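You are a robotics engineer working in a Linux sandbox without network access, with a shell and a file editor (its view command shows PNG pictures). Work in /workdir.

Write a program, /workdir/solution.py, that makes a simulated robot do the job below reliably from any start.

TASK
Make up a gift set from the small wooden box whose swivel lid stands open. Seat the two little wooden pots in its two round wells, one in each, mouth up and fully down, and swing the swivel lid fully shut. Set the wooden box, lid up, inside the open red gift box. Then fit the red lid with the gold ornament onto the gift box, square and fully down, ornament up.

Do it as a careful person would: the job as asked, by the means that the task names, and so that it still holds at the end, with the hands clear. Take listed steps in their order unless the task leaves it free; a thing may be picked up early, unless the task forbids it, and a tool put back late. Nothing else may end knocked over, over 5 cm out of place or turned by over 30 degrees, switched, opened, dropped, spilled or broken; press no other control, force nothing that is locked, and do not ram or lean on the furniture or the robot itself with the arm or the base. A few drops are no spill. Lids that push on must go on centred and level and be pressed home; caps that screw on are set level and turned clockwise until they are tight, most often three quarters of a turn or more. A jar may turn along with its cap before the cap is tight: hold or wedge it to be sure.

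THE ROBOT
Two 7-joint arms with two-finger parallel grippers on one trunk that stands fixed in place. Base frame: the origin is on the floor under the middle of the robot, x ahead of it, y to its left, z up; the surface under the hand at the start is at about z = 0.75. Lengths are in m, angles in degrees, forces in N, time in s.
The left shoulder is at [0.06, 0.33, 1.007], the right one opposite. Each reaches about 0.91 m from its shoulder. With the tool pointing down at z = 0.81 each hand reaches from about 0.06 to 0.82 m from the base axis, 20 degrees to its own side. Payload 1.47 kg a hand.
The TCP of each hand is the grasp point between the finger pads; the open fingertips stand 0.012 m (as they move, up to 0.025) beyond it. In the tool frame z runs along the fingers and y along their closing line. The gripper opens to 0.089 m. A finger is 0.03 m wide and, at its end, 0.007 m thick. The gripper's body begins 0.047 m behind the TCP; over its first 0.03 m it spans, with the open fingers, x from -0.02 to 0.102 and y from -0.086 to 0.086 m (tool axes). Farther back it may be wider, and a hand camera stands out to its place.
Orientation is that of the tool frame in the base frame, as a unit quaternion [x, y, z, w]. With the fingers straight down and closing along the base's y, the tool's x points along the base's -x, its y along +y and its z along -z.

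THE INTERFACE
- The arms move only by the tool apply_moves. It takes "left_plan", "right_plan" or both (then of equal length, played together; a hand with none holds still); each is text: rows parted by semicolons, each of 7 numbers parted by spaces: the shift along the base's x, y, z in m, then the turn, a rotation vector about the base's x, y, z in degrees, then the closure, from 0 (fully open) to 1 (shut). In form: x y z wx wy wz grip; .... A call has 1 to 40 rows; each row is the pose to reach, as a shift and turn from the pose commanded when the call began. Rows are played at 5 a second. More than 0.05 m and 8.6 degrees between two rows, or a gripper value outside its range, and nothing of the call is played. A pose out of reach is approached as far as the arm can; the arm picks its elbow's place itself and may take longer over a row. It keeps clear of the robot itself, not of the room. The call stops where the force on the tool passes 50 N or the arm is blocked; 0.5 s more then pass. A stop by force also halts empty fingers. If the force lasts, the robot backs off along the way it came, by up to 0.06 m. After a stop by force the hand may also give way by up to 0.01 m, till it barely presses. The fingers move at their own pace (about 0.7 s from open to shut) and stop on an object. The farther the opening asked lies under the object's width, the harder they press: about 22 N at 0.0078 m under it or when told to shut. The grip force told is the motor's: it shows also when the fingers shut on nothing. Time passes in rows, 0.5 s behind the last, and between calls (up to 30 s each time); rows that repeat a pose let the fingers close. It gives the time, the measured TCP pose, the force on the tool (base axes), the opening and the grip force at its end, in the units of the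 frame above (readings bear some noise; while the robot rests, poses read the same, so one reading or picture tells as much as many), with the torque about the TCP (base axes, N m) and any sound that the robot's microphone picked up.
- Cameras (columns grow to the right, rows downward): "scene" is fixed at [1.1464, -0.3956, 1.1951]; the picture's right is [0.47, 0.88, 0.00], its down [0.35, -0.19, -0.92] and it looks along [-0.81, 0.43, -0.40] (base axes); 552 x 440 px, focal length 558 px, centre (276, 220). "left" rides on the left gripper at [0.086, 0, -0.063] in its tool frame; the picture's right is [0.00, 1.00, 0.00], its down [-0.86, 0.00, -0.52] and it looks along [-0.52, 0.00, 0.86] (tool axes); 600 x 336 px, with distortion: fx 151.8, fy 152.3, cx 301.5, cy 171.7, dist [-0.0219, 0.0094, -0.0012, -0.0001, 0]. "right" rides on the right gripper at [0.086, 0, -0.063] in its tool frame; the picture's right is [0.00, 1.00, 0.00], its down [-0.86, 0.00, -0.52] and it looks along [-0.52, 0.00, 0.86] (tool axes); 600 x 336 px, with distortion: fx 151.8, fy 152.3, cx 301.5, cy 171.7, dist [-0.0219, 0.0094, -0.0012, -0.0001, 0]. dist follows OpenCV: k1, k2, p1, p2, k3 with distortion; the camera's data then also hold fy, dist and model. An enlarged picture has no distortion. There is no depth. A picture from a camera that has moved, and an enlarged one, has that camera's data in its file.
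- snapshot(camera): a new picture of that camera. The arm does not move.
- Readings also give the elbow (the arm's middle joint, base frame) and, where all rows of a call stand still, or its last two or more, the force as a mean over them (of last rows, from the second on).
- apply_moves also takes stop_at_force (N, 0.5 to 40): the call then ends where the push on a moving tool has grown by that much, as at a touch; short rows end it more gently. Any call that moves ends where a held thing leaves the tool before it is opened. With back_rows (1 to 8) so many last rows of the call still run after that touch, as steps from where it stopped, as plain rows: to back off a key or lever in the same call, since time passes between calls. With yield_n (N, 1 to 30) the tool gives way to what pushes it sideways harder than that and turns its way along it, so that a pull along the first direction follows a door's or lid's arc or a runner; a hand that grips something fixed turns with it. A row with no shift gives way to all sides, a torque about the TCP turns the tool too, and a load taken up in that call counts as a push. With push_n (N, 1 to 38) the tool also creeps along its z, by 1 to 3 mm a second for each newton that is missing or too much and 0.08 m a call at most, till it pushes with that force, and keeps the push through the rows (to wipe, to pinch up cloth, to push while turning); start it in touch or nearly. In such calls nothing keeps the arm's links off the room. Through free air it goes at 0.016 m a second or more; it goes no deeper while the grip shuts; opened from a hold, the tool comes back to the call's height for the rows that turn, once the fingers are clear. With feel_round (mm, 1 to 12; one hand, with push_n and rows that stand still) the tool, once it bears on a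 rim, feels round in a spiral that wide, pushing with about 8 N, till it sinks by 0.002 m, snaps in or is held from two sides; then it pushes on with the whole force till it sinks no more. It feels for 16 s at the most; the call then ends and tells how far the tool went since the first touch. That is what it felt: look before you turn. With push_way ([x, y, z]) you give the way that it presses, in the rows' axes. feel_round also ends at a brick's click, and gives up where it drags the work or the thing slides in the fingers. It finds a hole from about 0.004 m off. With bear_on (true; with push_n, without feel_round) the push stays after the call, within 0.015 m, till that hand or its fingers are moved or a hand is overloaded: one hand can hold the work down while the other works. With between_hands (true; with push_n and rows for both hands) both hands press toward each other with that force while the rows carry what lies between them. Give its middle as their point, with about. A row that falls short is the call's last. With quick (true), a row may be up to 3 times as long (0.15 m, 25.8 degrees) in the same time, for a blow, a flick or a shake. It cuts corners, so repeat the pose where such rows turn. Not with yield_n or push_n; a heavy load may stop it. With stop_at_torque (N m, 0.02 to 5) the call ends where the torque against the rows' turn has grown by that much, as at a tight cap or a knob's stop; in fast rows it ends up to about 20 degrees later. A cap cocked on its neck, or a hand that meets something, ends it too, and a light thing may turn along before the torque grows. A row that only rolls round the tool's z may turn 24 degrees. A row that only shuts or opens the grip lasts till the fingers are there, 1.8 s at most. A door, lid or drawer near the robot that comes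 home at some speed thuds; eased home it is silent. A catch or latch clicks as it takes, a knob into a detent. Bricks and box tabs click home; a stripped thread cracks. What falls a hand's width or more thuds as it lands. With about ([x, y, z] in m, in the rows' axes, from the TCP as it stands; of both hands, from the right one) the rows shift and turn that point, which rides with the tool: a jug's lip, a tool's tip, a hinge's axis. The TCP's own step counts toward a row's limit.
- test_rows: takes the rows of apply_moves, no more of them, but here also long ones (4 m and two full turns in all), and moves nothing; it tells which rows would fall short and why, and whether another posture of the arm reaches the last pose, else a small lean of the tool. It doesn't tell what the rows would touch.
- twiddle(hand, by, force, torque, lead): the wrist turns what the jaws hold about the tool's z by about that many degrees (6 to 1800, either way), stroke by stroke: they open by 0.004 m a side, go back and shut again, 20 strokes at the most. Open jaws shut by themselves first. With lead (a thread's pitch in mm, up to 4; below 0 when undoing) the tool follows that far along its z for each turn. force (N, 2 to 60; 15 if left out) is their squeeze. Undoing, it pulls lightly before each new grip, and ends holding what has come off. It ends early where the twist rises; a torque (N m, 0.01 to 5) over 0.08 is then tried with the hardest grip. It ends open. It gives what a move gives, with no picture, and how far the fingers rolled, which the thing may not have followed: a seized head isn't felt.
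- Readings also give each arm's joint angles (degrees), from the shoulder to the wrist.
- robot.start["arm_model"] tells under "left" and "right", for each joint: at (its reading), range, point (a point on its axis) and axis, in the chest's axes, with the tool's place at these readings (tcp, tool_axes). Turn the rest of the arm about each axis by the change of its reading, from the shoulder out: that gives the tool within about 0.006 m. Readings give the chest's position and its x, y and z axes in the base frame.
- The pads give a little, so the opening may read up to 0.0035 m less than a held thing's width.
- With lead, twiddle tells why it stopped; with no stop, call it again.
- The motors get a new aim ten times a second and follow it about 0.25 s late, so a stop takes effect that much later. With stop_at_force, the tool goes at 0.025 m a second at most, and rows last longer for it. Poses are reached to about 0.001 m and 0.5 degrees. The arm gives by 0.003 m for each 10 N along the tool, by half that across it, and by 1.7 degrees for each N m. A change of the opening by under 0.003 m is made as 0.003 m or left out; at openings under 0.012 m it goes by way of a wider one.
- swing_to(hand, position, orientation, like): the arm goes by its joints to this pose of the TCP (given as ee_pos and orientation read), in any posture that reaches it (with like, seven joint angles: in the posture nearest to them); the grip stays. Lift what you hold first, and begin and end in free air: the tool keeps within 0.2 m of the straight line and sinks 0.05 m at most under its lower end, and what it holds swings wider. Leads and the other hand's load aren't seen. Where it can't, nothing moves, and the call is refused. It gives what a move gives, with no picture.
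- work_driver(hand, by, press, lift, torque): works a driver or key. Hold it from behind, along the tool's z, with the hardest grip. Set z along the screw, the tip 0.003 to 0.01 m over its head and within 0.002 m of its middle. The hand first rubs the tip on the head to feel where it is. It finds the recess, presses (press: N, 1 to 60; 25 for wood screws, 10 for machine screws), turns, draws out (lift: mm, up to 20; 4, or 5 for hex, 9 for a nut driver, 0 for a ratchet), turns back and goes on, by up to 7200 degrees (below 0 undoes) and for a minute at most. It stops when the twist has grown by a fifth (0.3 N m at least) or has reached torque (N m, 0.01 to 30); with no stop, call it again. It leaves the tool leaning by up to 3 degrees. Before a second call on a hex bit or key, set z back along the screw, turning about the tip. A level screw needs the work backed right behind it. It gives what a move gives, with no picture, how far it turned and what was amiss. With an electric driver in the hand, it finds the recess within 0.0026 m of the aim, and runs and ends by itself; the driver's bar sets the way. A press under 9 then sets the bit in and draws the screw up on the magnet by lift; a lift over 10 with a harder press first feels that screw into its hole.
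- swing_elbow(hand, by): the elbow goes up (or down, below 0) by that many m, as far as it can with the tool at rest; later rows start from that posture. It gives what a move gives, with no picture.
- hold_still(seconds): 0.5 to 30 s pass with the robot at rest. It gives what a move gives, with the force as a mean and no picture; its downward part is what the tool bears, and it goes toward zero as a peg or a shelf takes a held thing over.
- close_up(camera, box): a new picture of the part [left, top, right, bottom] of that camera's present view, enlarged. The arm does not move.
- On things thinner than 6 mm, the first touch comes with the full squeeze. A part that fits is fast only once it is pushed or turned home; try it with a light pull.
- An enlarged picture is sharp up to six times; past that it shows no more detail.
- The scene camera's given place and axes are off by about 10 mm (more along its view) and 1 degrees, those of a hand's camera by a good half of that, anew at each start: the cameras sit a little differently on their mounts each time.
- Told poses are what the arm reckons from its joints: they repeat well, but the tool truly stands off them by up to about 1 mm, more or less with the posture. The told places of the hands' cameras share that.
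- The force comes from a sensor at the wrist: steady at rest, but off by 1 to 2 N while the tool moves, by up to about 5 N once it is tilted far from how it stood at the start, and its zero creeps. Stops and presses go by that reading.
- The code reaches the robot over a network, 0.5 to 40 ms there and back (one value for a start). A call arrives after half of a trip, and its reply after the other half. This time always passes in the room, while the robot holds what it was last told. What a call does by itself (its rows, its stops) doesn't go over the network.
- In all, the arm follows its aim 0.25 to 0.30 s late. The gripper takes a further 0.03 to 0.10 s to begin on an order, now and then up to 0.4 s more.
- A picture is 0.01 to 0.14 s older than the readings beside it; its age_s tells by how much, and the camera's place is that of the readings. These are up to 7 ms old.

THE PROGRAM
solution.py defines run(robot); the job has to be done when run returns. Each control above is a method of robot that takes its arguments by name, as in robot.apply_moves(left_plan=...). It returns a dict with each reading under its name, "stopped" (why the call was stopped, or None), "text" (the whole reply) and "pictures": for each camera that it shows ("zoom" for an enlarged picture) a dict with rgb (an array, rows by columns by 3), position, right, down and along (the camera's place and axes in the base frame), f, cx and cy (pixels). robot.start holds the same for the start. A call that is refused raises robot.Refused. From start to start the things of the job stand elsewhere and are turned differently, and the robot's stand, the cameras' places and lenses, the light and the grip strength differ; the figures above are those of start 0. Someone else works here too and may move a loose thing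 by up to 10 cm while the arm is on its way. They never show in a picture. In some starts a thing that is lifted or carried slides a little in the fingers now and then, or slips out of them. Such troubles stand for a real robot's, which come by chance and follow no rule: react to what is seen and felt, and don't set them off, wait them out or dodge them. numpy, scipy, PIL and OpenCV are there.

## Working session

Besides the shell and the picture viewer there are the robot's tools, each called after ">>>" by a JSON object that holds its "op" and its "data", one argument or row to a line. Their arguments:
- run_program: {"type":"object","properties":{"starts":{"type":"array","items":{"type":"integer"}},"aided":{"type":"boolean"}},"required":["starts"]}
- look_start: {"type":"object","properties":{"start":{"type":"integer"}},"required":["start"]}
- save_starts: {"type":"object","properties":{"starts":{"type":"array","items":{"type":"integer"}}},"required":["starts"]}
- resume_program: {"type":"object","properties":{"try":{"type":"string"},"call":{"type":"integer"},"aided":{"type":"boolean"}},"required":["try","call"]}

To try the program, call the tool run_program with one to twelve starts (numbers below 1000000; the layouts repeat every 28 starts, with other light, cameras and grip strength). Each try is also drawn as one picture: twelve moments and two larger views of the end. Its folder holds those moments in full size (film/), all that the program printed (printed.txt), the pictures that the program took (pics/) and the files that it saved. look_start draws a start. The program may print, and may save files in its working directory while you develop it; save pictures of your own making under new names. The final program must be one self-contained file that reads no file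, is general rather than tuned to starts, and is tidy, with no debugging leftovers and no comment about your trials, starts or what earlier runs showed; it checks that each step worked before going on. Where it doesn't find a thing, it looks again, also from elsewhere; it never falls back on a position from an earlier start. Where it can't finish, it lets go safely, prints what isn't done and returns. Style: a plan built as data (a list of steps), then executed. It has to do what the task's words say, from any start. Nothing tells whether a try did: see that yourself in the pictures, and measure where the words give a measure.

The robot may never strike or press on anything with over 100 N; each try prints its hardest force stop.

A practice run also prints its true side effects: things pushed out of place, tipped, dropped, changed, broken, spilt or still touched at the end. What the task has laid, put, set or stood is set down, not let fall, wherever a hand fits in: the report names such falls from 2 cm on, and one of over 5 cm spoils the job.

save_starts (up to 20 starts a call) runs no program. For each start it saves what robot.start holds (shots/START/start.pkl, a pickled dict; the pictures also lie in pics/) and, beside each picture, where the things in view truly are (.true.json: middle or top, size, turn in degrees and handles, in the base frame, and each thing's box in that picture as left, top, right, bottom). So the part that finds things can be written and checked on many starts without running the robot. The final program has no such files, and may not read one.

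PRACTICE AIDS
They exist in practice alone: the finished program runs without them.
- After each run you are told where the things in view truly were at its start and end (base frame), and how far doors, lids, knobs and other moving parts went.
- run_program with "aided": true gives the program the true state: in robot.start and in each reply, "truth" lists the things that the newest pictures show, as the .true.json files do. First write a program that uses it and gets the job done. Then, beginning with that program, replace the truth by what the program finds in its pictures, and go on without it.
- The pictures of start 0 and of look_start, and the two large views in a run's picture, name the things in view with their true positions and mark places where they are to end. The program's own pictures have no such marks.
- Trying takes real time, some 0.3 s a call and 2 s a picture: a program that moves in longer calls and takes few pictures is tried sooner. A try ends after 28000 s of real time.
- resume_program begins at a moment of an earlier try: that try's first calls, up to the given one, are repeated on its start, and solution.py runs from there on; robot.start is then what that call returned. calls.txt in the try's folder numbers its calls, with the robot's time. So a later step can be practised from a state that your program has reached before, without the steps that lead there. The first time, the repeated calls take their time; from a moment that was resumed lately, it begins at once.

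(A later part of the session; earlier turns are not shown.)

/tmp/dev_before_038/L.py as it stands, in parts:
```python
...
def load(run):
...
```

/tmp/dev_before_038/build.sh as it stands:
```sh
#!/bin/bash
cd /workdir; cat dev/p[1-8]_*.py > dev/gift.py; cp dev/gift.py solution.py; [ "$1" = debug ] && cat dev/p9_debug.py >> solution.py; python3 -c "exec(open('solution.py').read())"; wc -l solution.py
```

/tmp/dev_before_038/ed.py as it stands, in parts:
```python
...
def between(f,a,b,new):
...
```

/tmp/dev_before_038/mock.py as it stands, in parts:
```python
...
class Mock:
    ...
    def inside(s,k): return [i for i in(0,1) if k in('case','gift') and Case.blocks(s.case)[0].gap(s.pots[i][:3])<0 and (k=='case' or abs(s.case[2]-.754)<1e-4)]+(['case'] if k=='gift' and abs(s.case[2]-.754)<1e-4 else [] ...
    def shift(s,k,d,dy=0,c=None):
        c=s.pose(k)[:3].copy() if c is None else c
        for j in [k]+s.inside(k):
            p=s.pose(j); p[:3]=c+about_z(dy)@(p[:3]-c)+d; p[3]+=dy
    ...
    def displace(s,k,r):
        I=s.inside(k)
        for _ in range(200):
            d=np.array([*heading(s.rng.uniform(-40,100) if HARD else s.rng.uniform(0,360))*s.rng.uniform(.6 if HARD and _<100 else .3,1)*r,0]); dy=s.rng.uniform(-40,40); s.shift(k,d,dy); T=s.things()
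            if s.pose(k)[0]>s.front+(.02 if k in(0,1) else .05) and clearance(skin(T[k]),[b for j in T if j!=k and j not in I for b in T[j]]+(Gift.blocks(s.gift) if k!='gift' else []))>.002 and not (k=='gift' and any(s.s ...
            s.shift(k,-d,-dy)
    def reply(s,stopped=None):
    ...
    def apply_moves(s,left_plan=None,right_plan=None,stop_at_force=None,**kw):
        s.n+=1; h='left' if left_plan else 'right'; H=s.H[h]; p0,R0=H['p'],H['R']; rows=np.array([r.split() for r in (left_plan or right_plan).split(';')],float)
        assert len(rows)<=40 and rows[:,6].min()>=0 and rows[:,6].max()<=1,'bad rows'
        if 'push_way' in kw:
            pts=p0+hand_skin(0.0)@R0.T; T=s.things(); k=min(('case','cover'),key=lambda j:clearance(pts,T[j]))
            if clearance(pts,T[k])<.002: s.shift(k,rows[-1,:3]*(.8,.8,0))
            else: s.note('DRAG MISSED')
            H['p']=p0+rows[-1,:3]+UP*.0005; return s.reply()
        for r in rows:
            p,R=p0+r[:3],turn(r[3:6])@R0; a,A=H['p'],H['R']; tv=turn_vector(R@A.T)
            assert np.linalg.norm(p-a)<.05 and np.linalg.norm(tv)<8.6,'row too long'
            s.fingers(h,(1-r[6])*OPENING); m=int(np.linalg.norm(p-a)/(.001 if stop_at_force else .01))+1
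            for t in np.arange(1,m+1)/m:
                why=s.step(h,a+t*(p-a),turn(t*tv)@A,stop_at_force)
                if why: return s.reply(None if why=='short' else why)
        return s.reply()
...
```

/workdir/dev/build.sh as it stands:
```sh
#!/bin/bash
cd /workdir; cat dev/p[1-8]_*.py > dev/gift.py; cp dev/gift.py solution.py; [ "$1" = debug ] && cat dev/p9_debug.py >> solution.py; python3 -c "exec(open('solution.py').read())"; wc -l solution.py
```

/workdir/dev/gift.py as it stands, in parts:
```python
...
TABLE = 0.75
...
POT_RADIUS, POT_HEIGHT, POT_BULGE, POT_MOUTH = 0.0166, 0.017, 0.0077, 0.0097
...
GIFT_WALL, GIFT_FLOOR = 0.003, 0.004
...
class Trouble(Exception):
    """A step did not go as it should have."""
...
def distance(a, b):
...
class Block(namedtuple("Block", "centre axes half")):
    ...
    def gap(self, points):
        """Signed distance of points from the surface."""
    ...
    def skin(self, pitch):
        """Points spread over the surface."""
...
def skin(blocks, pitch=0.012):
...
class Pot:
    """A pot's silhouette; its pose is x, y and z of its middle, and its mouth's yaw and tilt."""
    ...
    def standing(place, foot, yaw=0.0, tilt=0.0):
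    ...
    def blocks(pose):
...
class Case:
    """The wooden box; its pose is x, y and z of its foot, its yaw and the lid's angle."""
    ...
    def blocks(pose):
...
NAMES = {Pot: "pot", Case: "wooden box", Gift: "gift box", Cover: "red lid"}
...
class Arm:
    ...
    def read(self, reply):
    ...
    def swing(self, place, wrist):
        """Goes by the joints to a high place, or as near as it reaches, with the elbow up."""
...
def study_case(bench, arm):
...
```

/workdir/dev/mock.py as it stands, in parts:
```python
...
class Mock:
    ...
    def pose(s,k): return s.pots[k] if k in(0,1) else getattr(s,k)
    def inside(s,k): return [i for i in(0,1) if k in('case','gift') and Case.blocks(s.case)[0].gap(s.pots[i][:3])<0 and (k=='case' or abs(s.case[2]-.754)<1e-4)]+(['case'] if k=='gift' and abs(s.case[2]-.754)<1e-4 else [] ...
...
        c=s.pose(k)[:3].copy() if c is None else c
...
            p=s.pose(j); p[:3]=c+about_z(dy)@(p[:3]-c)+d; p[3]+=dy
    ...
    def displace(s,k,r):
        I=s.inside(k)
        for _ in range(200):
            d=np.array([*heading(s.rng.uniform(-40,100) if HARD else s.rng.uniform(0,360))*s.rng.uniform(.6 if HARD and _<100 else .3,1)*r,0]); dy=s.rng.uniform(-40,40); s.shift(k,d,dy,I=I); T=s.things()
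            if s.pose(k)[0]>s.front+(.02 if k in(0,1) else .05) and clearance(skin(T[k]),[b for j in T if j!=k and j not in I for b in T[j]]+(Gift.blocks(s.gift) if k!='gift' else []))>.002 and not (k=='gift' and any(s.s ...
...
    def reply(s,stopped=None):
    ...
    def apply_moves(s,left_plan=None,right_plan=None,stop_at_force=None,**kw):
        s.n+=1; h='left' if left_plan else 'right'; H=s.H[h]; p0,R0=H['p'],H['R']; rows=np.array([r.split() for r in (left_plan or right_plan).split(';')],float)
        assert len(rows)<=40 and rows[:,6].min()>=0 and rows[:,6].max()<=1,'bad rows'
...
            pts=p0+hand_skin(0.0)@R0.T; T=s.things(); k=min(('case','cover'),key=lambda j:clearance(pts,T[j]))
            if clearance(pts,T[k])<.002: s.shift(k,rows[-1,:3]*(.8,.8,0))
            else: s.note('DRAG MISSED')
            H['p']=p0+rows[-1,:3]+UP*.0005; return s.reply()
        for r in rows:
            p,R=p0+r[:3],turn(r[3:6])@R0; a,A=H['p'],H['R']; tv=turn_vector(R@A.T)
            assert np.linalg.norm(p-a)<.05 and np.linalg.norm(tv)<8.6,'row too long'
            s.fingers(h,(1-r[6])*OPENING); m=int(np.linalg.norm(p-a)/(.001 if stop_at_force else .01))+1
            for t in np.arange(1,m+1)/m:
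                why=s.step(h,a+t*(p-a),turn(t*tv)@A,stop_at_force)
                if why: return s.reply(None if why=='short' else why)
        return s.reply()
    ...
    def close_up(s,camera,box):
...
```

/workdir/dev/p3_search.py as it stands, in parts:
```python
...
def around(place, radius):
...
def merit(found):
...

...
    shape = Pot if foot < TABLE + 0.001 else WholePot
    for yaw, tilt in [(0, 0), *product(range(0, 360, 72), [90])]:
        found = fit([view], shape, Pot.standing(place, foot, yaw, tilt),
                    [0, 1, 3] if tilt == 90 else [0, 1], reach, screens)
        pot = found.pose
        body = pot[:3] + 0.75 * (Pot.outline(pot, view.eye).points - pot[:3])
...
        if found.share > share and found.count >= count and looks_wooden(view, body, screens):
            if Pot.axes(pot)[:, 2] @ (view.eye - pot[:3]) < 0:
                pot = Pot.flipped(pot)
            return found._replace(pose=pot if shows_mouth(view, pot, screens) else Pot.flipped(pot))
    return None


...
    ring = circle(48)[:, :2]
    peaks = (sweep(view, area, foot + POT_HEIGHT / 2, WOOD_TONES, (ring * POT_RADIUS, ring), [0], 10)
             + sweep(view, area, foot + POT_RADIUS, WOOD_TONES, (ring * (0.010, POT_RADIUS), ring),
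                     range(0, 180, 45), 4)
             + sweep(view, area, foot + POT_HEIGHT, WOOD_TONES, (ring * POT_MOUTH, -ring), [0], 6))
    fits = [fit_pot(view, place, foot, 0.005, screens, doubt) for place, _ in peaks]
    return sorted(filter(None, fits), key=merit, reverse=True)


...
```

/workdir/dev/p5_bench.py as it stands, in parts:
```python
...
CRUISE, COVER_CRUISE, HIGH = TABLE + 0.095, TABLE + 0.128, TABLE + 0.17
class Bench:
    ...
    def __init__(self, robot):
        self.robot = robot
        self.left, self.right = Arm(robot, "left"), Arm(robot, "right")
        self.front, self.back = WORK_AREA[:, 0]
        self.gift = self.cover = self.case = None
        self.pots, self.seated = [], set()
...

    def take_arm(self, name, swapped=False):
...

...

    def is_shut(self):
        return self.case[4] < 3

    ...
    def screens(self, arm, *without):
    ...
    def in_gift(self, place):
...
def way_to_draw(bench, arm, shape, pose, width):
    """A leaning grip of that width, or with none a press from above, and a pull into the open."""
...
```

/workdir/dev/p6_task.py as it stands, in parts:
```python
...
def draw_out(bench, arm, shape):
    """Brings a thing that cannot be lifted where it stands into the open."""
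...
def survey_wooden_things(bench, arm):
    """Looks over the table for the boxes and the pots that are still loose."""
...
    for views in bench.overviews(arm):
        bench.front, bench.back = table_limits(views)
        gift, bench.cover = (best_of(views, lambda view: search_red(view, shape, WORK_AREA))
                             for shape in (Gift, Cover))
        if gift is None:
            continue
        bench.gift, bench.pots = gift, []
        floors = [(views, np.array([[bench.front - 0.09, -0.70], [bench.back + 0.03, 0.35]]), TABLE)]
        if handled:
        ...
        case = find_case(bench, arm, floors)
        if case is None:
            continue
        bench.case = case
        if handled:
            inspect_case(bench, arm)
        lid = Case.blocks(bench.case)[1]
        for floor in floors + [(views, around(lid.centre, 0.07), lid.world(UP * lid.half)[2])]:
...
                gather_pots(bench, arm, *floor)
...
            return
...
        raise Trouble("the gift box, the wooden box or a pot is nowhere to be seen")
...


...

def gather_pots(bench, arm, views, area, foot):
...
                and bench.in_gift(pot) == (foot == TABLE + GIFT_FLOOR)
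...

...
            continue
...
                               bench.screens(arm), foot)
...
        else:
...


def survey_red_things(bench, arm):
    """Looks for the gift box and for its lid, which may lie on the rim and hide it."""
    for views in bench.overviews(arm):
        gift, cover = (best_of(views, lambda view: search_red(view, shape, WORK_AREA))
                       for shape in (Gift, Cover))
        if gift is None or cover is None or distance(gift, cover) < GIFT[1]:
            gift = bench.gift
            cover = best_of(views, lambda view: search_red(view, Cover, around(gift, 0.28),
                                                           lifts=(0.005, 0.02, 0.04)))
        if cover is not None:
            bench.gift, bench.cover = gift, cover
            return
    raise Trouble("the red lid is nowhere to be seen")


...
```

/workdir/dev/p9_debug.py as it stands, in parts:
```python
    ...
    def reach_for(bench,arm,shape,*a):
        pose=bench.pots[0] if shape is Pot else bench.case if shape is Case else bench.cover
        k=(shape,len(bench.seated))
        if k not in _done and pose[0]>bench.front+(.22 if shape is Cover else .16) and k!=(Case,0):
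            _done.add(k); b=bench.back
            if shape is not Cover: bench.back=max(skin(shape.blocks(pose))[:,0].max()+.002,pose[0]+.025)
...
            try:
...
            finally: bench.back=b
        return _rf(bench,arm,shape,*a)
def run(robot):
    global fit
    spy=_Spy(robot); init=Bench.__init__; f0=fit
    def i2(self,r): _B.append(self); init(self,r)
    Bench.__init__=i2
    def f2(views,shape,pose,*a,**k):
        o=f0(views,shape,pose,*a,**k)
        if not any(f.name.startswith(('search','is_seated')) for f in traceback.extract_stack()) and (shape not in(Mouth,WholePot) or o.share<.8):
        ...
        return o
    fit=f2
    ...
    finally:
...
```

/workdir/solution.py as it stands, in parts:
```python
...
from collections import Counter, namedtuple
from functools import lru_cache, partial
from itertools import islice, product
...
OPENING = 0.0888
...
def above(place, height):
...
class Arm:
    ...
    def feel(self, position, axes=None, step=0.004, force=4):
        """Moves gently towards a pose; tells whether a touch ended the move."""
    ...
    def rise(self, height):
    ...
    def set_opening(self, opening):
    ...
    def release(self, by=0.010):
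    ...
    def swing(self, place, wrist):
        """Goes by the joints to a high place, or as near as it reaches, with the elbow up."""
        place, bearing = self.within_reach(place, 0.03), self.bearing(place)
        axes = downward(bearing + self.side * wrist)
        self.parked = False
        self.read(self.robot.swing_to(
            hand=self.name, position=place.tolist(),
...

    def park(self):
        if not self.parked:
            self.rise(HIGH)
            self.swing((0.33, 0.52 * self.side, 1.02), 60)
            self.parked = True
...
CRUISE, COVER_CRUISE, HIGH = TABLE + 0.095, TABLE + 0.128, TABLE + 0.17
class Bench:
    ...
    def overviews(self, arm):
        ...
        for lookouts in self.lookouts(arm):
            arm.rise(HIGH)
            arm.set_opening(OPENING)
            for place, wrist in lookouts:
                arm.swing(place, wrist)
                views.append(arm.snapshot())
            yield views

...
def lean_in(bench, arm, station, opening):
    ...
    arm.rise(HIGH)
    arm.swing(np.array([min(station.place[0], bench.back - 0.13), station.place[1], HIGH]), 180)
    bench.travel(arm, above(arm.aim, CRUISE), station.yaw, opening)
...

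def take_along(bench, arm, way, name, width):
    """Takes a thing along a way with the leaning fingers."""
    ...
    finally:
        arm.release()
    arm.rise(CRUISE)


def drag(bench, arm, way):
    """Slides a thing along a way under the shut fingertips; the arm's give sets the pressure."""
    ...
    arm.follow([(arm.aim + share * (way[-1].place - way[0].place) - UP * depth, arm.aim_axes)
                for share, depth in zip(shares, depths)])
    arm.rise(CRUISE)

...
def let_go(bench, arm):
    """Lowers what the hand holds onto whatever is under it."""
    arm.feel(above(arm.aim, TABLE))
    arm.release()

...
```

```bash
cd /workdir; python3 - <<'E'
import sys; sys.path.insert(0,'dev'); from ed import *
sub(3,'''def fit_pot(view, place, foot, reach, screens=()):
    """A pot that stands near a place, whichever way up, or None."""''','''def fit_pot(view, place, foot, reach, screens=(), doubt=0.0):
    """A pot that stands near a place, whichever way up, or None; doubt admits poorer fits."""''')
sub(3,'[(0, 0), (0, 180), *product(range(0, 360, 72), [90])]','[(0, 0), *product(range(0, 360, 72), [90])]')
sub(3,'''        share, count = (0.85, 30) if tilt else (0.7, 14)
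''','''        share, count = (0.85 - doubt, 30) if tilt else (0.7 - doubt, 14)
''')
sub(3,'def search_pots(view, area, screens=(), foot=TABLE):','def search_pots(view, area, screens=(), foot=TABLE, doubt=0.0):')
sub(3,'fit_pot(view, place, foot, 0.005, screens) for','fit_pot(view, place, foot, 0.005, screens, doubt) for')
sub(5,'''    def is_shut(self):''','''    def lacks_pot(self):
        return len(self.pots) + len(self.seated) < 2

    def is_shut(self):''')
sub(5,'''        self.pots, self.seated, self.case_set_down = [], set(), False
''','''        self.pots, self.seated = [], set()
        self.case_set_down = self.sought_under_lid = False
''')
sub(6,'''            if len(bench.pots) + len(bench.seated) < 2:
                gather_pots(bench, arm, *floor)
        if len(bench.pots) + len(bench.seated) >= 2:
            return
    raise Trouble("the gift box, the wooden box or a pot is nowhere to be seen")
''','''            if bench.lacks_pot():
                gather_pots(bench, arm, *floor)
        if not bench.lacks_pot():
            return
    if lid is None or bench.sought_under_lid:
        raise Trouble("the gift box, the wooden box or a pot is nowhere to be seen")
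    # The one place out of sight is under the open lid; a pot there gets the box moved aside.
    bench.pots.insert(0, Pot.standing(lid.centre, TABLE))
    bench.sought_under_lid = True
''')
sub(6,'''    handled = bench.case is not None
''','''    handled, lid = bench.case is not None, None
''')
between(6,'def gather_pots','def survey_red_things','''def gather_pots(bench, arm, views, area, foot):
    """Notes the pots that the views show; a doubtful one is looked at from above first."""
    def is_new(pot):
        return (bench.front < pot[0] < bench.back and Case.blocks(bench.case)[0].gap(pot[:3]) > 0
                and bench.in_gift(pot) == (foot == TABLE + GIFT_FLOOR)
                and all(distance(pot, other) > 1.5 * POT_RADIUS for other in bench.pots + refuted))

    finds = [(merit(found) / np.linalg.norm(found.pose[:3] - view.eye), found)
             for view in views for found in search_pots(view, area, bench.screens(arm), foot, 0.2)]
    refuted = []
    for _, found in sorted(finds, key=lambda pair: -pair[0]):
        if not bench.lacks_pot() or len(refuted) > 3 or not is_new(found.pose):
            continue
        sure = [found]
        if found.share < 0.87 or found.count < 36:
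            x, y = found.pose[:2]
            arm.swing(np.array([min(x + 0.04, bench.back - 0.08), y, HIGH]), 25)
            sure = search_pots(arm.close_up(Pot.blocks(found.pose), 0.03), around(found.pose, 0.05),
                               bench.screens(arm), foot)
        if sure and is_new(sure[0].pose):
            bench.pots.append(sure[0].pose)
        else:
            refuted.append(found.pose)


''')
s=open('dev/mock.py').read()
s=s.replace("def shift(s,k,d,dy=0,c=None):","def shift(s,k,d,dy=0,c=None,I=None):").replace("for j in [k]+s.inside(k):","for j in [k]+(s.inside(k) if I is None else I):").replace("s.shift(k,d,dy); T=","s.shift(k,d,dy,I=I); T=").replace("s.shift(k,-d,-dy)","s.shift(k,-d,-dy,I=I)")
s=s.replace("if 'push_way' in kw:","if traceback.extract_stack()[-4].name=='drag':")
open('dev/mock.py','w').write(s)
sub(9,"w=way_to_draw(bench,arm,shape,pose); print('forced draw',NAMES[shape],w and (w[0].lean,np.round(w[-1].place-w[0].place,3)))","print('forced draw',NAMES[shape])")
sub(9,"if w: (shift_pot if shape is Pot else drag)(bench,arm,w); pose[:2]+=(w[-1].place-w[0].place)[:2]\n","draw_out(bench,arm,shape)\n            except NoWay: print('no way')\n")
E
dev/build.sh debug; cd dev; time python3 mock.py none 5; cat > /tmp/a.py <<'E'
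import sys; sys.path.insert(0,'/workdir/dev')
from L import *
import time
E=load('037_start70')
for n in (20,22,24,34,36,38,81,83,85,107,109,111):
    e=E[n]; v=view(e); t=time.time()
    f=search_pots(v,np.array([[.424 - 0.09, -0.70], [.782 + 0.03, 0.35]]),doubt=.2)
    print(n,round(time.time()-t,1),sorted({(*np.round(x.pose[[0,1,4]],2).tolist(),round(float(x.share),1)) for x in f}))
E
python3 /tmp/a.py
```

```text
1937 solution.py
The gift set is made up.
[0.62  0.03  0.754 0.38  0.   ] [6.2e-01 3.0e-02 7.9e-01 9.0e+01 0.0e+00 0.0e+00] [ 6.2000e-01  3.0000e-02  7.9400e-01 -8.9995e+01  0.0000e+00  0.0000e+00] [[5.9700e-01 3.0000e-02 7.6500e-01 9.1747e+01 0.0000e+00]
 [6.4200e-01 3.0000e-02 7.6500e-01 2.2824e+01 0.0000e+00]] 0.42
5 ok
20 1.3 [(0.45, -0.01, 0.0, 0.9), (0.46, -0.16, 0.0, 0.5), (0.54, -0.48, 0.0, 0.6), (0.54, -0.47, 0.0, 0.7)]
22 1.3 [(0.45, -0.01, 0.0, 0.6), (0.45, -0.0, 0.0, 0.6), (0.47, -0.24, 90.0, 0.8), (0.54, -0.47, 0.0, 0.8)]
24 1.3 [(0.54, -0.47, 0.0, 1.0)]
34 1.4 [(0.45, -0.01, 0.0, 0.6)]
36 1.2 [(0.45, -0.01, 0.0, 0.5), (0.49, -0.44, 0.0, 0.8), (0.49, -0.43, 90.0, 0.7)]
38 1.3 [(0.49, -0.44, 0.0, 1.0), (0.73, -0.65, 180.0, 0.8)]
81 1.5 [(0.45, -0.01, 0.0, 0.6)]
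83 1.4 [(0.45, -0.01, 0.0, 0.5), (0.46, -0.24, 90.0, 0.7), (0.47, -0.17, 0.0, 0.5), (0.72, 0.11, 90.0, 0.7)]
85 1.5 [(0.73, -0.65, 180.0, 0.6)]
107 1.5 [(0.44, -0.01, 0.0, 0.9)]
109 1.2 [(0.43, -0.57, 0.0, 0.5), (0.43, -0.57, 0.0, 0.6), (0.45, -0.01, 0.0, 0.6), (0.47, -0.2, 180.0, 0.8)]
111 1.4 []
real	0m24.665s
user	0m24.105s
sys	0m0.330s
```

```bash
cd /workdir/dev; rm -rf /tmp/mk; (python3 mock.py none 0 28; HARD=1 python3 mock.py move:case 28 56) > /tmp/mock2.txt 2>&1 &
sleep 1; echo started
```

```text
started
```

>>> {"op": "run_program", "data": {
  "starts": [61,66,70],
  "aided": true
}}

```text
start 61: the program ran to its end; ended at 231 s after 149 calls; force stops 0; side effects: none; picture: runs/039_start61/film.png
truly, at the start (base frame, m): wooden pot middle [0.53, -0.279, 0.758], turned 114.0 degrees; pin end well top [0.677, -0.206, 0.752], turned -74.0 degrees; wooden pot middle [0.619, -0.366, 0.758], turned -7.0 degrees; free end well top [0.689, -0.25, 0.752], turned -74.0 degrees; swivel lid middle [0.669, -0.145, 0.78], turned to 120.0 degrees (shut 0.0, open 135.0); filled wooden box middle [0.683, -0.228, 0.763], turned -74.0 degrees; red gift box top [0.62, 0.03, 0.753], turned 90.0 degrees; red gift box lid middle [0.666, 0.224, 0.777], turned -178.0 degrees; wrapped parcel middle [0.816, -0.288, 0.868], turned 93.0 degrees; wrapped parcel middle [0.815, -0.288, 0.834], turned 93.0 degrees; wrapped parcel middle [0.813, -0.288, 0.801], turned 92.0 degrees; wrapped parcel middle [0.809, -0.184, 0.834], turned 92.0 degrees; wrapped parcel middle [0.811, -0.288, 0.767], turned 93.0 degrees; wrapped parcel middle [0.809, -0.183, 0.801], turned 91.0 degrees; wrapped parcel middle [0.87, -0.284, 0.834], turned 92.0 degrees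; wrapped parcel middle [0.807, -0.184, 0.767], turned 92.0 degrees
truly, at the end (base frame, m): pin end well top [0.596, 0.031, 0.756], turned -1.0 degrees; free end well top [0.642, 0.031, 0.756], turned -1.0 degrees; swivel lid middle [0.619, 0.031, 0.784], turned to 0.0 degrees (shut 0.0, open 135.0); filled wooden box middle [0.619, 0.031, 0.767], turned -1.0 degrees; red gift box top [0.62, 0.03, 0.753], turned 90.0 degrees; red gift box lid middle [0.62, 0.03, 0.783], turned -90.0 degrees; cut sheet of wrapping foil middle [0.53, -0.75, 0.75], its own corners [[0.624, -0.825, 0.751], [0.616, -0.665, 0.751], [0.436, -0.675, 0.75], [0.444, -0.835, 0.75]], 100% lying open
truly, parts that move: swivel lid turns from 0 (shut) to 135 (open) degrees: 120 at the start, -0 to 120.2 on the way, 0 at the end; swivel lid turns from 0 (shut) to 135 (open) degrees: 120 at the start, 120 to 120 on the way, 120 at the end; swivel lid turns from 0 (shut) to 135 (open) degrees: 0 at the start, 0 to 0 on the way, 0 at the end
The gift set is made up.
cpu 23

start 66: the program ran to its end; ended at 215 s after 144 calls; force stops 0; side effects: none; picture: runs/039_start66/film.png
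truly, at the start (base frame, m): wooden pot middle [0.539, -0.359, 0.758], turned 81.0 degrees; pin end well top [0.651, -0.219, 0.752], turned 35.0 degrees; wooden pot middle [0.514, -0.101, 0.758], turned 150.0 degrees; free end well top [0.689, -0.193, 0.752], turned 35.0 degrees; swivel lid middle [0.596, -0.246, 0.78], turned to 120.0 degrees (shut 0.0, open 135.0); filled wooden box middle [0.67, -0.206, 0.763], turned 35.0 degrees; red gift box top [0.62, 0.03, 0.753], turned 90.0 degrees; red gift box lid middle [0.509, 0.329, 0.777], turned 159.0 degrees; red gift box middle [0.62, 0.03, 0.77], turned 90.0 degrees; wrapped parcel middle [0.816, -0.287, 0.868], turned 93.0 degrees; wrapped parcel middle [0.813, 0.142, 0.801], turned 89.0 degrees; wrapped parcel middle [0.81, 0.035, 0.801], turned 91.0 degrees; wrapped parcel middle [0.815, -0.288, 0.834], turned 93.0 degrees; wrapped parcel middle [0.806, -0.081, 0.834], turned 92.0 degrees; wrapped parcel middle [0.811, 0.14, 0.767], turned 89.0 degrees; wrapped parcel middle [0.81, 0.033, 0.767], turned 90.0 degrees
truly, at the end (base frame, m): pin end well top [0.621, 0.007, 0.756], turned 90.0 degrees; free end well top [0.621, 0.053, 0.756], turned 90.0 degrees; swivel lid middle [0.621, 0.03, 0.784], turned to 0.0 degrees (shut 0.0, open 135.0); filled wooden box middle [0.621, 0.03, 0.767], turned 90.0 degrees; red gift box top [0.62, 0.03, 0.753], turned 90.0 degrees; red gift box lid middle [0.619, 0.03, 0.783], turned 90.0 degrees; cut sheet of wrapping foil middle [0.53, -0.75, 0.75], its own corners [[0.624, -0.825, 0.751], [0.616, -0.665, 0.751], [0.436, -0.675, 0.75], [0.445, -0.834, 0.75]], 100% lying open
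truly, parts that move: swivel lid turns from 0 (shut) to 135 (open) degrees: 120 at the start, -0 to 120.4 on the way, 0 at the end; swivel lid turns from 0 (shut) to 135 (open) degrees: 120 at the start, 120 to 120 on the way, 120 at the end; swivel lid turns from 0 (shut) to 135 (open) degrees: 0 at the start, 0 to 0 on the way, 0 at the end
The gift set is made up.
cpu 24

start 70: the program ran to its end; ended at 271 s after 161 calls; force stops 0; side effects: none; picture: runs/039_start70/film.png
truly, at the start (base frame, m): wooden pot middle [0.537, -0.47, 0.758], turned 12.0 degrees; pin end well top [0.453, -0.208, 0.752], turned 83.0 degrees; wooden pot middle [0.45, -0.009, 0.758], turned -19.0 degrees; free end well top [0.459, -0.163, 0.752], turned 83.0 degrees; swivel lid middle [0.436, -0.268, 0.78], turned to 120.0 degrees (shut 0.0, open 135.0); filled wooden box middle [0.456, -0.186, 0.763], turned 83.0 degrees; red gift box top [0.62, -0.02, 0.753], turned 90.0 degrees; red gift box lid middle [0.51, 0.312, 0.777], turned -15.0 degrees; red gift box middle [0.62, -0.02, 0.77], turned 90.0 degrees; wrapped parcel middle [0.813, 0.092, 0.801], turned 89.0 degrees; wrapped parcel middle [0.81, -0.015, 0.801], turned 91.0 degrees; wrapped parcel middle [0.811, 0.09, 0.767], turned 89.0 degrees; wrapped parcel middle [0.806, -0.131, 0.834], turned 92.0 degrees; wrapped parcel middle [0.81, -0.017, 0.767], turned 90.0 degrees
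truly, at the end (base frame, m): pin end well top [0.62, -0.042, 0.756], turned 90.0 degrees; free end well top [0.62, 0.003, 0.756], turned 90.0 degrees; swivel lid middle [0.62, -0.02, 0.784], turned to 0.0 degrees (shut 0.0, open 135.0); filled wooden box middle [0.62, -0.02, 0.767], turned 90.0 degrees; red gift box top [0.62, -0.02, 0.753], turned 90.0 degrees; red gift box lid middle [0.621, -0.02, 0.783], turned -90.0 degrees; cut sheet of wrapping foil middle [0.53, -0.8, 0.75], its own corners [[0.624, -0.875, 0.751], [0.616, -0.715, 0.751], [0.436, -0.725, 0.75], [0.445, -0.884, 0.75]], 100% lying open
truly, parts that move: swivel lid turns from 0 (shut) to 135 (open) degrees: 120 at the start, -0 to 120 on the way, 0 at the end; swivel lid turns from 0 (shut) to 135 (open) degrees: 120 at the start, 120 to 120 on the way, 120 at the end; swivel lid turns from 0 (shut) to 135 (open) degrees: 0 at the start, 0 to 0 on the way, 0 at the end
seat a pot in the other well: the fingers did not close on the pot
The gift set is made up.
cpu 38
```

```bash
cd /workdir; python3 - <<'E'
import sys; sys.path.insert(0,'dev'); from ed import *
sub(9,"def run(robot):\n    global fit","""    _mr=make_room
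    def make_room(bench,arm):
        if 'first' not in _done:
            _done.add('first'); study_case(bench,arm); b=bench.back; bench.back=max(skin(Case.blocks(bench.case))[:,0].max()+.002,bench.case[0]+.025); print('forced open draw')
            try: draw_out(bench,arm,Case)
            except NoWay: print('no way')
            finally: bench.back=b
            study_case(bench,arm)
        _mr(bench,arm)
def run(robot):
    global fit""")
E
cat dev/gift.py dev/p9_debug.py > solution.py; sed -i 's/^DRAW=0/DRAW=1/' solution.py; cat /tmp/mock2.txt
```

```text
none 28 clean of 28 
```

>>> {"op": "run_program", "data": {
  "starts": [41,66,61],
  "aided": true
}}

```text
start 41: the program ran to its end; ended at 362 s after 209 calls; force stops 0; side effects: none; picture: runs/040_start41/film.png
truly, at the start (base frame, m): wooden pot middle [0.552, -0.395, 0.758], turned 123.0 degrees; pin end well top [0.583, -0.333, 0.752], turned 2.0 degrees; wooden pot middle [0.486, -0.332, 0.758], turned -29.0 degrees; free end well top [0.629, -0.332, 0.752], turned 2.0 degrees; swivel lid middle [0.522, -0.325, 0.78], turned to 120.0 degrees (shut 0.0, open 135.0); filled wooden box middle [0.606, -0.333, 0.763], turned 2.0 degrees; red gift box top [0.57, -0.02, 0.753], turned 90.0 degrees; red gift box lid middle [0.541, 0.245, 0.777], turned 127.0 degrees; red gift box middle [0.57, -0.02, 0.77], turned 90.0 degrees; wrapped parcel middle [0.756, -0.131, 0.834], turned 92.0 degrees; wrapped parcel middle [0.76, -0.015, 0.801], turned 91.0 degrees; wrapped parcel middle [0.756, -0.13, 0.801], turned 92.0 degrees; wrapped parcel middle [0.763, 0.092, 0.801], turned 89.0 degrees; wrapped parcel middle [0.76, -0.017, 0.767], turned 90.0 degrees; wrapped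 parcel middle [0.766, -0.337, 0.868], turned 93.0 degrees; wrapped parcel middle [0.76, -0.234, 0.834], turned 92.0 degrees
truly, at the end (base frame, m): pin end well top [0.548, -0.02, 0.756], turned 1.0 degrees; free end well top [0.594, -0.019, 0.756], turned 1.0 degrees; swivel lid middle [0.571, -0.02, 0.784], turned to 0.0 degrees (shut 0.0, open 135.0); filled wooden box middle [0.571, -0.02, 0.767], turned 1.0 degrees; red gift box top [0.57, -0.02, 0.753], turned 90.0 degrees; red gift box lid middle [0.569, -0.02, 0.783], turned 90.0 degrees; cut sheet of wrapping foil middle [0.48, -0.8, 0.75], its own corners [[0.574, -0.875, 0.751], [0.566, -0.715, 0.751], [0.386, -0.725, 0.75], [0.395, -0.884, 0.75]], 100% lying open
truly, parts that move: swivel lid turns from 0 (shut) to 135 (open) degrees: 120 at the start, -0 to 120 on the way, 0 at the end
forced open draw
forced draw pot
seat a pot in the other well: the right hand fell short of its aim
The gift set is made up.
cpu 41

start 66: the program ran to its end; ended at 83 s after 47 calls; force stops 0; side effects: none; picture: runs/040_start66/film.png
truly, at the start (base frame, m): wooden pot middle [0.539, -0.359, 0.758], turned 81.0 degrees; pin end well top [0.651, -0.219, 0.752], turned 35.0 degrees; wooden pot middle [0.514, -0.101, 0.758], turned 150.0 degrees; free end well top [0.689, -0.193, 0.752], turned 35.0 degrees; swivel lid middle [0.596, -0.246, 0.78], turned to 120.0 degrees (shut 0.0, open 135.0); filled wooden box middle [0.67, -0.206, 0.763], turned 35.0 degrees; red gift box top [0.62, 0.03, 0.753], turned 90.0 degrees; red gift box lid middle [0.509, 0.329, 0.777], turned 159.0 degrees; red gift box middle [0.62, 0.03, 0.77], turned 90.0 degrees; wrapped parcel middle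 [0.816, -0.287, 0.868], turned 93.0 degrees; wrapped parcel middle [0.813, 0.142, 0.801], turned 89.0 degrees; wrapped parcel middle [0.81, 0.035, 0.801], turned 91.0 degrees; wrapped parcel middle [0.815, -0.288, 0.834], turned 93.0 degrees; wrapped parcel middle [0.806, -0.081, 0.834], turned 92.0 degrees; wrapped parcel middle [0.811, 0.14, 0.767], turned 89.0 degrees; wrapped parcel middle [0.81, 0.033, 0.767], turned 90.0 degrees
truly, at the end (base frame, m): wooden pot middle [0.539, -0.359, 0.758], turned 81.0 degrees; pin end well top [0.572, -0.218, 0.752], turned 35.0 degrees; wooden pot middle [0.514, -0.101, 0.758], turned 150.0 degrees; free end well top [0.609, -0.192, 0.752], turned 35.0 degrees; swivel lid middle [0.516, -0.245, 0.78], turned to 119.5 degrees (shut 0.0, open 135.0); filled wooden box middle [0.59, -0.205, 0.763], turned 35.0 degrees; red gift box top [0.62, 0.03, 0.753], turned 90.0 degrees; red gift box lid middle [0.509, 0.329, 0.777], turned 159.0 degrees; red gift box middle [0.62, 0.03, 0.77], turned 90.0 degrees; wrapped parcel middle [0.806, -0.081, 0.834], turned 92.0 degrees; wrapped parcel middle [0.81, -0.184, 0.834], turned 92.0 degrees; wrapped parcel middle [0.806, -0.08, 0.801], turned 92.0 degrees; wrapped parcel middle [0.809, -0.183, 0.801], turned 91.0 degrees; wrapped parcel middle [0.804, -0.079, 0.767], turned 93.0 degrees; wrapped parcel middle [0.807, -0.183, 0.767], turned 92.0 degrees; wrapped parcel middle [0.816, -0.287, 0.868], turned 93.0 degrees
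truly, parts that move: swivel lid turns from 0 (shut) to 135 (open) degrees: 120 at the start, 119.5 to 120 on the way, 119.5 at the end; swivel lid turns from 0 (shut) to 135 (open) degrees: 120 at the start, 120 to 120 on the way, 120 at the end; swivel lid turns from 0 (shut) to 135 (open) degrees: 0 at the start, 0 to 0 on the way, 0 at the end
forced open draw
seat a pot in the well by the pin: the right hand fell short of its aim
seat a pot in the well by the pin: the right hand fell short of its aim
seat a pot in the well by the pin: the right hand fell short of its aim
withdraw the right hand: the right hand fell short of its aim
Not done: seat a pot in the well by the pin; seat a pot in the other well; swing the swivel lid shut; set the wooden box in the gift box; fit the red lid on the gift box
cpu 18

start 61: the program ran to its end; ended at 291 s after 165 calls; force stops 0; side effects: none; picture: runs/040_start61/film.png
truly, at the start (base frame, m): wooden pot middle [0.53, -0.279, 0.758], turned 114.0 degrees; pin end well top [0.677, -0.206, 0.752], turned -74.0 degrees; wooden pot middle [0.619, -0.366, 0.758], turned -7.0 degrees; free end well top [0.689, -0.25, 0.752], turned -74.0 degrees; swivel lid middle [0.669, -0.145, 0.78], turned to 120.0 degrees (shut 0.0, open 135.0); filled wooden box middle [0.683, -0.228, 0.763], turned -74.0 degrees; red gift box top [0.62, 0.03, 0.753], turned 90.0 degrees; red gift box lid middle [0.666, 0.224, 0.777], turned -178.0 degrees; wrapped parcel middle [0.816, -0.288, 0.868], turned 93.0 degrees; wrapped parcel middle [0.815, -0.288, 0.834], turned 93.0 degrees; wrapped parcel middle [0.813, -0.288, 0.801], turned 92.0 degrees; wrapped parcel middle [0.809, -0.184, 0.834], turned 92.0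 degrees; wrapped parcel middle [0.811, -0.288, 0.767], turned 93.0 degrees; wrapped parcel middle [0.809, -0.183, 0.801], turned 91.0 degrees; wrapped parcel middle [0.87, -0.284, 0.834], turned 92.0 degrees; wrapped parcel middle [0.807, -0.184, 0.767], turned 92.0 degrees
truly, at the end (base frame, m): pin end well top [0.62, 0.053, 0.756], turned -90.0 degrees; free end well top [0.62, 0.008, 0.756], turned -90.0 degrees; swivel lid middle [0.62, 0.031, 0.784], turned to 0.1 degrees (shut 0.0, open 135.0); filled wooden box middle [0.62, 0.031, 0.767], turned -90.0 degrees; red gift box top [0.62, 0.03, 0.753], turned 90.0 degrees; red gift box lid middle [0.62, 0.029, 0.783], turned 90.0 degrees; cut sheet of wrapping foil middle [0.53, -0.75, 0.75], its own corners [[0.624, -0.825, 0.751], [0.616, -0.665, 0.751], [0.436, -0.675, 0.75], [0.444, -0.835, 0.75]], 100% lying open
truly, parts that move: swivel lid turns from 0 (shut) to 135 (open) degrees: 120 at the start, -0 to 120.4 on the way, 0.1 at the end; swivel lid turns from 0 (shut) to 135 (open) degrees: 120 at the start, 120 to 120 on the way, 120 at the end; swivel lid turns from 0 (shut) to 135 (open) degrees: 0 at the start, 0 to 0 on the way, 0 at the end
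forced open draw
forced draw pot
forced draw red lid
The gift set is made up.
cpu 26
```

```bash
cd /workdir; tail -24 runs/040_start66/trace.txt | cut -c1-330; grep -n -B6 -A3 "survey_wooden_things>overviews>rise" runs/040_start41/trace.txt | tail -12 | cut -c1-300; cat /tmp/mock2.txt; python3 -c "
import pickle;s=pickle.load(open('shots/0/start.pkl','rb'))
m=s['arm_model']['right']; print([ (j['range']) for j in m['joints']] if 'joints' in m else m)"
```

```text
27 51.1 seat_pot>make_room>draw_out>take_along>lean_in>rise>move [0.6719, -0.2049, 0.9187] yaw -130.1 w 0.062 j3/7 -15.6 -43.4
28 52.7 seat_pot>make_room>draw_out>take_along>lean_in>swing [0.5959, -0.2117, 0.9198] yaw -167.6 w 0.062 j3/7 0.8 0.4
29 54.0 seat_pot>make_room>draw_out>take_along>lean_in>travel [0.597, -0.2121, 0.845] yaw -144.8 w 0.062 j3/7 3.9 -21.6
30 56.6 seat_pot>make_room>draw_out>take_along>lean_in>move [0.5958, -0.2121, 0.8456] yaw -144.9 w 0.062 j3/7 83.5 -104.0
31 57.9 seat_pot>make_room>draw_out>take_along>lean_in>move [0.6617, -0.2116, 0.8446] yaw -144.9 w 0.062 j3/7 79.3 -105.5
32 61.6 seat_pot>make_room>draw_out>take_along>descend>feel [0.6605, -0.2117, 0.7807] yaw -144.9 w 0.062 j3/7 74.6 -107.7
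33 62.8 seat_pot>make_room>draw_out>take_along>pinch>set_opening [0.6604, -0.2117, 0.7807] yaw -144.8 w 0.048 j3/7 74.6 -107.7
34 63.5 seat_pot>make_room>draw_out>take_along>move [0.6603, -0.2118, 0.7856] yaw -144.9 w 0.048 j3/7 74.9 -107.4
35 64.8 seat_pot>make_room>draw_out>take_along>move [0.6201, -0.2116, 0.7862] yaw -144.9 w 0.048 j3/7 75.5 -105.7
36 66.1 seat_pot>make_room>draw_out>take_along>move [0.5803, -0.2123, 0.7861] yaw -144.9 w 0.048 j3/7 76.4 -107.6
37 67.8 seat_pot>make_room>draw_out>take_along>feel [0.581, -0.2118, 0.7806] yaw -144.8 w 0.048 j3/7 75.6 -107.5 stopped in row 5 (right hand): the force on the tool changed by as much as was asked; the 
38 69.2 seat_pot>make_room>draw_out>take_along>release>set_opening [0.5809, -0.2117, 0.7806] yaw -144.8 w 0.0491 j3/7 75.6 -107.5
39 70.3 seat_pot>make_room>draw_out>take_along>release>set_opening [0.5808, -0.2117, 0.7806] yaw -144.9 w 0.058 j3/7 75.4 -107.6
40 71.6 seat_pot>make_room>draw_out>take_along>rise>move [0.5805, -0.2119, 0.8454] yaw -145.0 w 0.058 j3/7 84.4 -105.0
41 76.9 seat_pot>make_room>study_case>approach>travel [0.5878, -0.2064, 0.8448] yaw -144.9 w 0.062 j3/7 73.5 -163.6
42 78.6 seat_pot>make_room>study_case>approach>travel [0.5897, -0.205, 0.8448] yaw -145.0 w 0.062 j3/7 70.0 -172.6
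43 close_up seat_pot>make_room>study_case>approach>look_at_case>close_up
      T swivel lid (0.516, -0.245, 0.78) None None 119.5 rel 
      T filled wooden box (0.59, -0.205, 0.763) 35.0 0 None rel 
      fit Case [ 0.5897 -0.2049  0.75  ] [ 35.4 119.7] 0.96 241.0 d [-0.4  0.2  0. ] 
44 80.3 seat_pot>pick_pot>reach_for>reach_for>approach>travel [0.529, -0.1229, 0.8449] yaw -117.2 w 0.0472 j3/7 93.5 -175.4 right hand out of reach, approached as far as the arm can: row 5 (row 5: joint 6, 7 at its
45 81.2 survey_wooden_things>overviews>rise>move [0.5265, -0.1224, 0.8717] yaw -117.8 w 0.0472 j3/7 92.5 -175.0 right hand out of reach, approached as far as the arm can: row 2 (row 2: joint 6, 7 at its
46 82.1 survey_wooden_things>overviews>rise>move [0.5246, -0.1223, 0.8881] yaw -117.8 w 0.0472 j3/7 92.0 -175.5 right hand out of reach, approached as far as the arm can: row 2 (row 2: joint 6, 7 at its
47 83.0 park>rise>move [0.5225, -0.1226, 0.903] yaw -118.3 w 0.0472 j3/7 92.9 -174.7 right hand out of reach, approached as far as the arm can: row 2 (row 2: joint 6, 7 at its
29-21 28.9 survey_wooden_things>overviews>swing [0.4798, -0.1784, 0.9702] yaw -0.2 w 0.0889 j3/7 -9.9 -159.3
--
121-91 163.0 empty_hands>put_aside>stand_load>feel [0.4319, -0.3942, 0.7854] yaw 146.1 w 0.0319 j3/7 -83.3 140.9
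122-92 165.0 empty_hands>put_aside>stand_load>feel [0.4323, -0.3947, 0.7785] yaw 146.1 w 0.0319 j3/7 -82.3 140.6 stopped in row 7 (right hand): the force on the tool changed by as much as was asked; the 
123-93 166.0 empty_hands>put_aside>stand_load>feel>check_load [0.4324, -0.3946, 0.7785] yaw 146.1 w 0.0319 j3/7 -82.3 140.6
124-94 167.6 empty_hands>put_aside>stand_load>release>set_opening [0.4324, -0.3946, 0.7785] yaw 146.1 w 0.0331 j3/7 -82.3 140.6
125-95 168.8 empty_hands>put_aside>stand_load>release>set_opening [0.4324, -0.3946, 0.7785] yaw 146.1 w 0.0422 j3/7 -82.3 140.6
126-96 170.1 empty_hands>put_aside>stand_load>rise>move [0.4313, -0.3941, 0.8455] yaw 146.1 w 0.0422 j3/7 -90.5 144.0
127:97 171.5 survey_wooden_things>overviews>rise>move [0.4318, -0.3945, 0.9199] yaw 146.1 w 0.0422 j3/7 -97.0 149.0
128-98 172.9 survey_wooden_things>overviews>set_opening [0.432, -0.3945, 0.9197] yaw 146.1 w 0.0889 j3/7 -97.0 149.0
129-99 179.2 survey_wooden_things>overviews>swing [0.4857, 0.0598, 0.9688] yaw -0.1 w 0.0889 j3/7 7.1 -135.7
130-100 snapshot survey_wooden_things>overviews>snapshot
none 28 clean of 28 
move:case 19 clean of 28 
31 FAIL ['30 moved case', '52 DRAG MISSED', '53 HIT case', '77 DRAG MISSED'] ['there is nothing under the fingers', 'Not done: seat a pot in the other well; ']
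32 FAIL ['27 moved case', '27 HIT case', '45 DRAG MISSED', '46 HIT case'] ['the fingers met something on their way down', 'there is nothing under the fingers', 'Not done: seat a pot in the well by the ']
33 FAIL ['26 moved case', '34 DRAG MISSED', '35 HIT case', '52 DRAG MISSED'] ['there is nothing under the fingers', 'Not done: seat a pot in the well by the ']
37 FAIL ['25 moved case', '33 DRAG MISSED', '34 HIT case', '66 DRAG MISSED'] ['there is nothing under the fingers', 'Not done: seat a pot in the well by the ']
39 FAIL ['30 moved case', '75 DRAG MISSED', '76 HIT case', '94 DRAG MISSED'] ['the right hand cannot get there', 'there is nothing under the fingers', 'Not done: seat a pot in the well by the ']
46 ok ['28 moved case', '28 HIT case'] ['the fingers met something on their way down', 'the pot is not where it was']
50 ok ['30 moved case', '70 HIT case'] []
52 ok ['30 moved case', '85 HIT case'] []
55 FAIL ['25 moved case', '33 DRAG MISSED', '34 HIT case', '51 DRAG MISSED'] ['there is nothing under the fingers', 'Not done: seat a pot in the well by the ']

{'at': [82.78, -50.01, -48.73, 117.21, -35.69, 98.95, -139.88], 'range': [[-175.0, 175.0], [-116.0, 118.0], [-175.0, 175.0], [-3.0, 181.0], [-175.0, 175.0], [-95.0, 178.0], [-175.0, 175.0]], 'point': [[0.06, -0.33, 0.0], [0.06, -0.33, 0.0], [0.0318, -0.5527, 0.1883], [0.0737, -0.5356, 0.2148], [0.3539, -0.3581, 0.3303], [0.3539, -0.3581, 0.3303], [0.4119, -0.3091, 0.2333]], 'axis': [[0.0, 0.0, 1.0], [-0.9921, 0.1257, 0.0], [-0.0963, -0.7601, 0.6426], [-0.5936, 0.5621, 0.5759], [0.7546, 0.6375, 0.1556], [-0.6453, 0.7639, -0.0005], [0.0003, -0.0004, -1.0]], 'slides': [False, False, False, False, False, False, False], 'tcp': [0.412, -0.3092, 0.0835], 'tool_axes': [[-1.0, -0.0012, -0.0003], [-0.0012, 1.0, -0.0004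], [0.0003, -0.0004, -1.0]]}
```

```bash
cd /workdir; sed -n 108,120p runs/040_start41/trace.txt | cut -c1-250; python3 - <<'E'
import sys; sys.path.insert(0,'dev'); from ed import *
sub(1,"from functools","from contextlib import suppress\nfrom functools")
sub(4,'''        """Goes by the joints to a high place, or as near as it reaches, with the elbow up."""
''','''        """Goes by the joints to a high place, or as near as it reaches, with the elbow up."""
        for _ in range(4):
            with suppress(Trouble):  # At a joint's limit the hand rises only a part of the way.
                self.rise(HIGH)
''')
sub(4,'''            self.rise(HIGH)
            self.swing((0.33''','''            self.swing((0.33''')
sub(5,'''            arm.rise(HIGH)
            arm.set_opening(OPENING)
            for place, wrist in lookouts:
                arm.swing(place, wrist)
''','''            for place, wrist in lookouts:
                arm.swing(place, wrist)
                arm.set_opening(OPENING)
''')
sub(6,'''    arm.rise(HIGH)
    arm.swing(np.array([min(station''','''    arm.swing(np.array([min(station''')
sub(6,'''def take_along(''','''def straighten_up(arm):
    """Ends a lean, and brings back the elbow that has swung aside for it."""
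    arm.swing(above(arm.aim, HIGH), 180)


def take_along(''')
sub(6,'''        arm.release()
    arm.rise(CRUISE)


def drag''','''        arm.release()
    straighten_up(arm)


def drag''')
sub(6,'''in zip(shares, depths)])
    arm.rise(CRUISE)''','''in zip(shares, depths)])
    straighten_up(arm)''')
sub(6,'''    arm.feel(above(arm.aim, TABLE))
    arm.release()''','''    for _ in range(5):
        with suppress(Trouble):
            arm.feel(above(arm.aim, TABLE))
            break
    arm.release()''')
s=open('dev/mock.py').read()
s=s.replace("if traceback.extract_stack()[-4].name=='drag':","if [f.name for f in traceback.extract_stack()[-4:-2]]==['drag','follow']:")
open('dev/mock.py','w').write(s)
E
dev/build.sh debug; sed -i 's/^DRAW=0/DRAW=1/' solution.py; cd dev; HARD=1 python3 mock.py move:case 33; (HARD=1 python3 mock.py move:case 28 56;HARD=1 python3 mock.py move:0 28 56; HARD=1 python3 mock.py move:cover 28 56) > /tmp/mock2.txt 2>&1 &
```

```text
      fit Pot [ 0.4331 -0.3949  0.7585] [0. 0.] 0.98 47.0 d [0.6 0.3 0. ] 
83 147.6 seat_pot>pick_pot>descend>feel [0.433, -0.3951, 0.7785] yaw -40.3 w 0.0475 j3/7 -57.2 -12.6
84 149.6 seat_pot>pick_pot>pick_up>pinch>set_opening [0.433, -0.395, 0.7786] yaw -39.8 w 0.0323 j3/7 -57.3 -12.8
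85 151.0 seat_pot>pick_pot>pick_up>move [0.4333, -0.3948, 0.8253] yaw -40.0 w 0.0323 j3/7 -63.1 -8.4
86 155.6 seat_pot>approach>travel [0.5492, -0.2513, 0.826] yaw -177.6 w 0.0319 j3/7 -80.0 142.8
87 close_up seat_pot>approach>sight_pot_and_well>close_up
      T wooden pot (0.55, -0.251, 0.806) -15.0 2 None rel [ 0.7 -0.3 20. ]
      fit WholePot [ 0.555  -0.2506  0.8132] [0. 0.] 0.63 40.0 d [10.6  1.3  7.3] 
      fit WholePot [ 0.5611 -0.2503  0.814 ] [0. 0.] 0.37 24.0 d [ 6.7  1.1 12.1] 
      fit Case [ 0.5266 -0.2513  0.75  ] [  2.2 119.6] 0.88 65.0 d [-0.1  0.7  0. ] 
88 157.6 seat_pot>approach>travel [0.5491, -0.2514, 0.8249] yaw 146.4 w 0.0319 j3/7 -94.5 175.2 right hand out of reach, approached as far as the arm can: row 6 (row 6: joint 6, 7 at its
89 159.7 empty_hands>put_aside>travel [0.431, -0.3947, 0.8244] yaw 146.0 w 0.0319 j3/7 -88.1 142.7
90 160.4 empty_hands>put_aside>stand_load>move [0.4316, -0.3948, 0.8241] yaw 146.1 w 0.0319 j3/7 -87.9 142.8
1955 solution.py
  # 26 moved case run>execute>attempt><lambda>>seat_pot>make_room>pick_case>reach_for>approach>hover>travel>follow>play
The gift set is made up.
[ 6.2000e-01  3.0000e-02  7.5400e-01 -8.9936e+01  0.0000e+00] [6.2e-01 3.0e-02 7.9e-01 9.0e+01 0.0e+00 0.0e+00] [ 6.2000e-01  3.0000e-02  7.9400e-01 -8.9994e+01  0.0000e+00  0.0000e+00] [[ 6.20000e-01  5.30000e-02  7.65000e-01 -8.06250e+01  0.00000e+00]
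 [ 6.20000e-01  8.00000e-03  7.65000e-01 -1.04813e+02  0.00000e+00]] 0.42
33 ok
```

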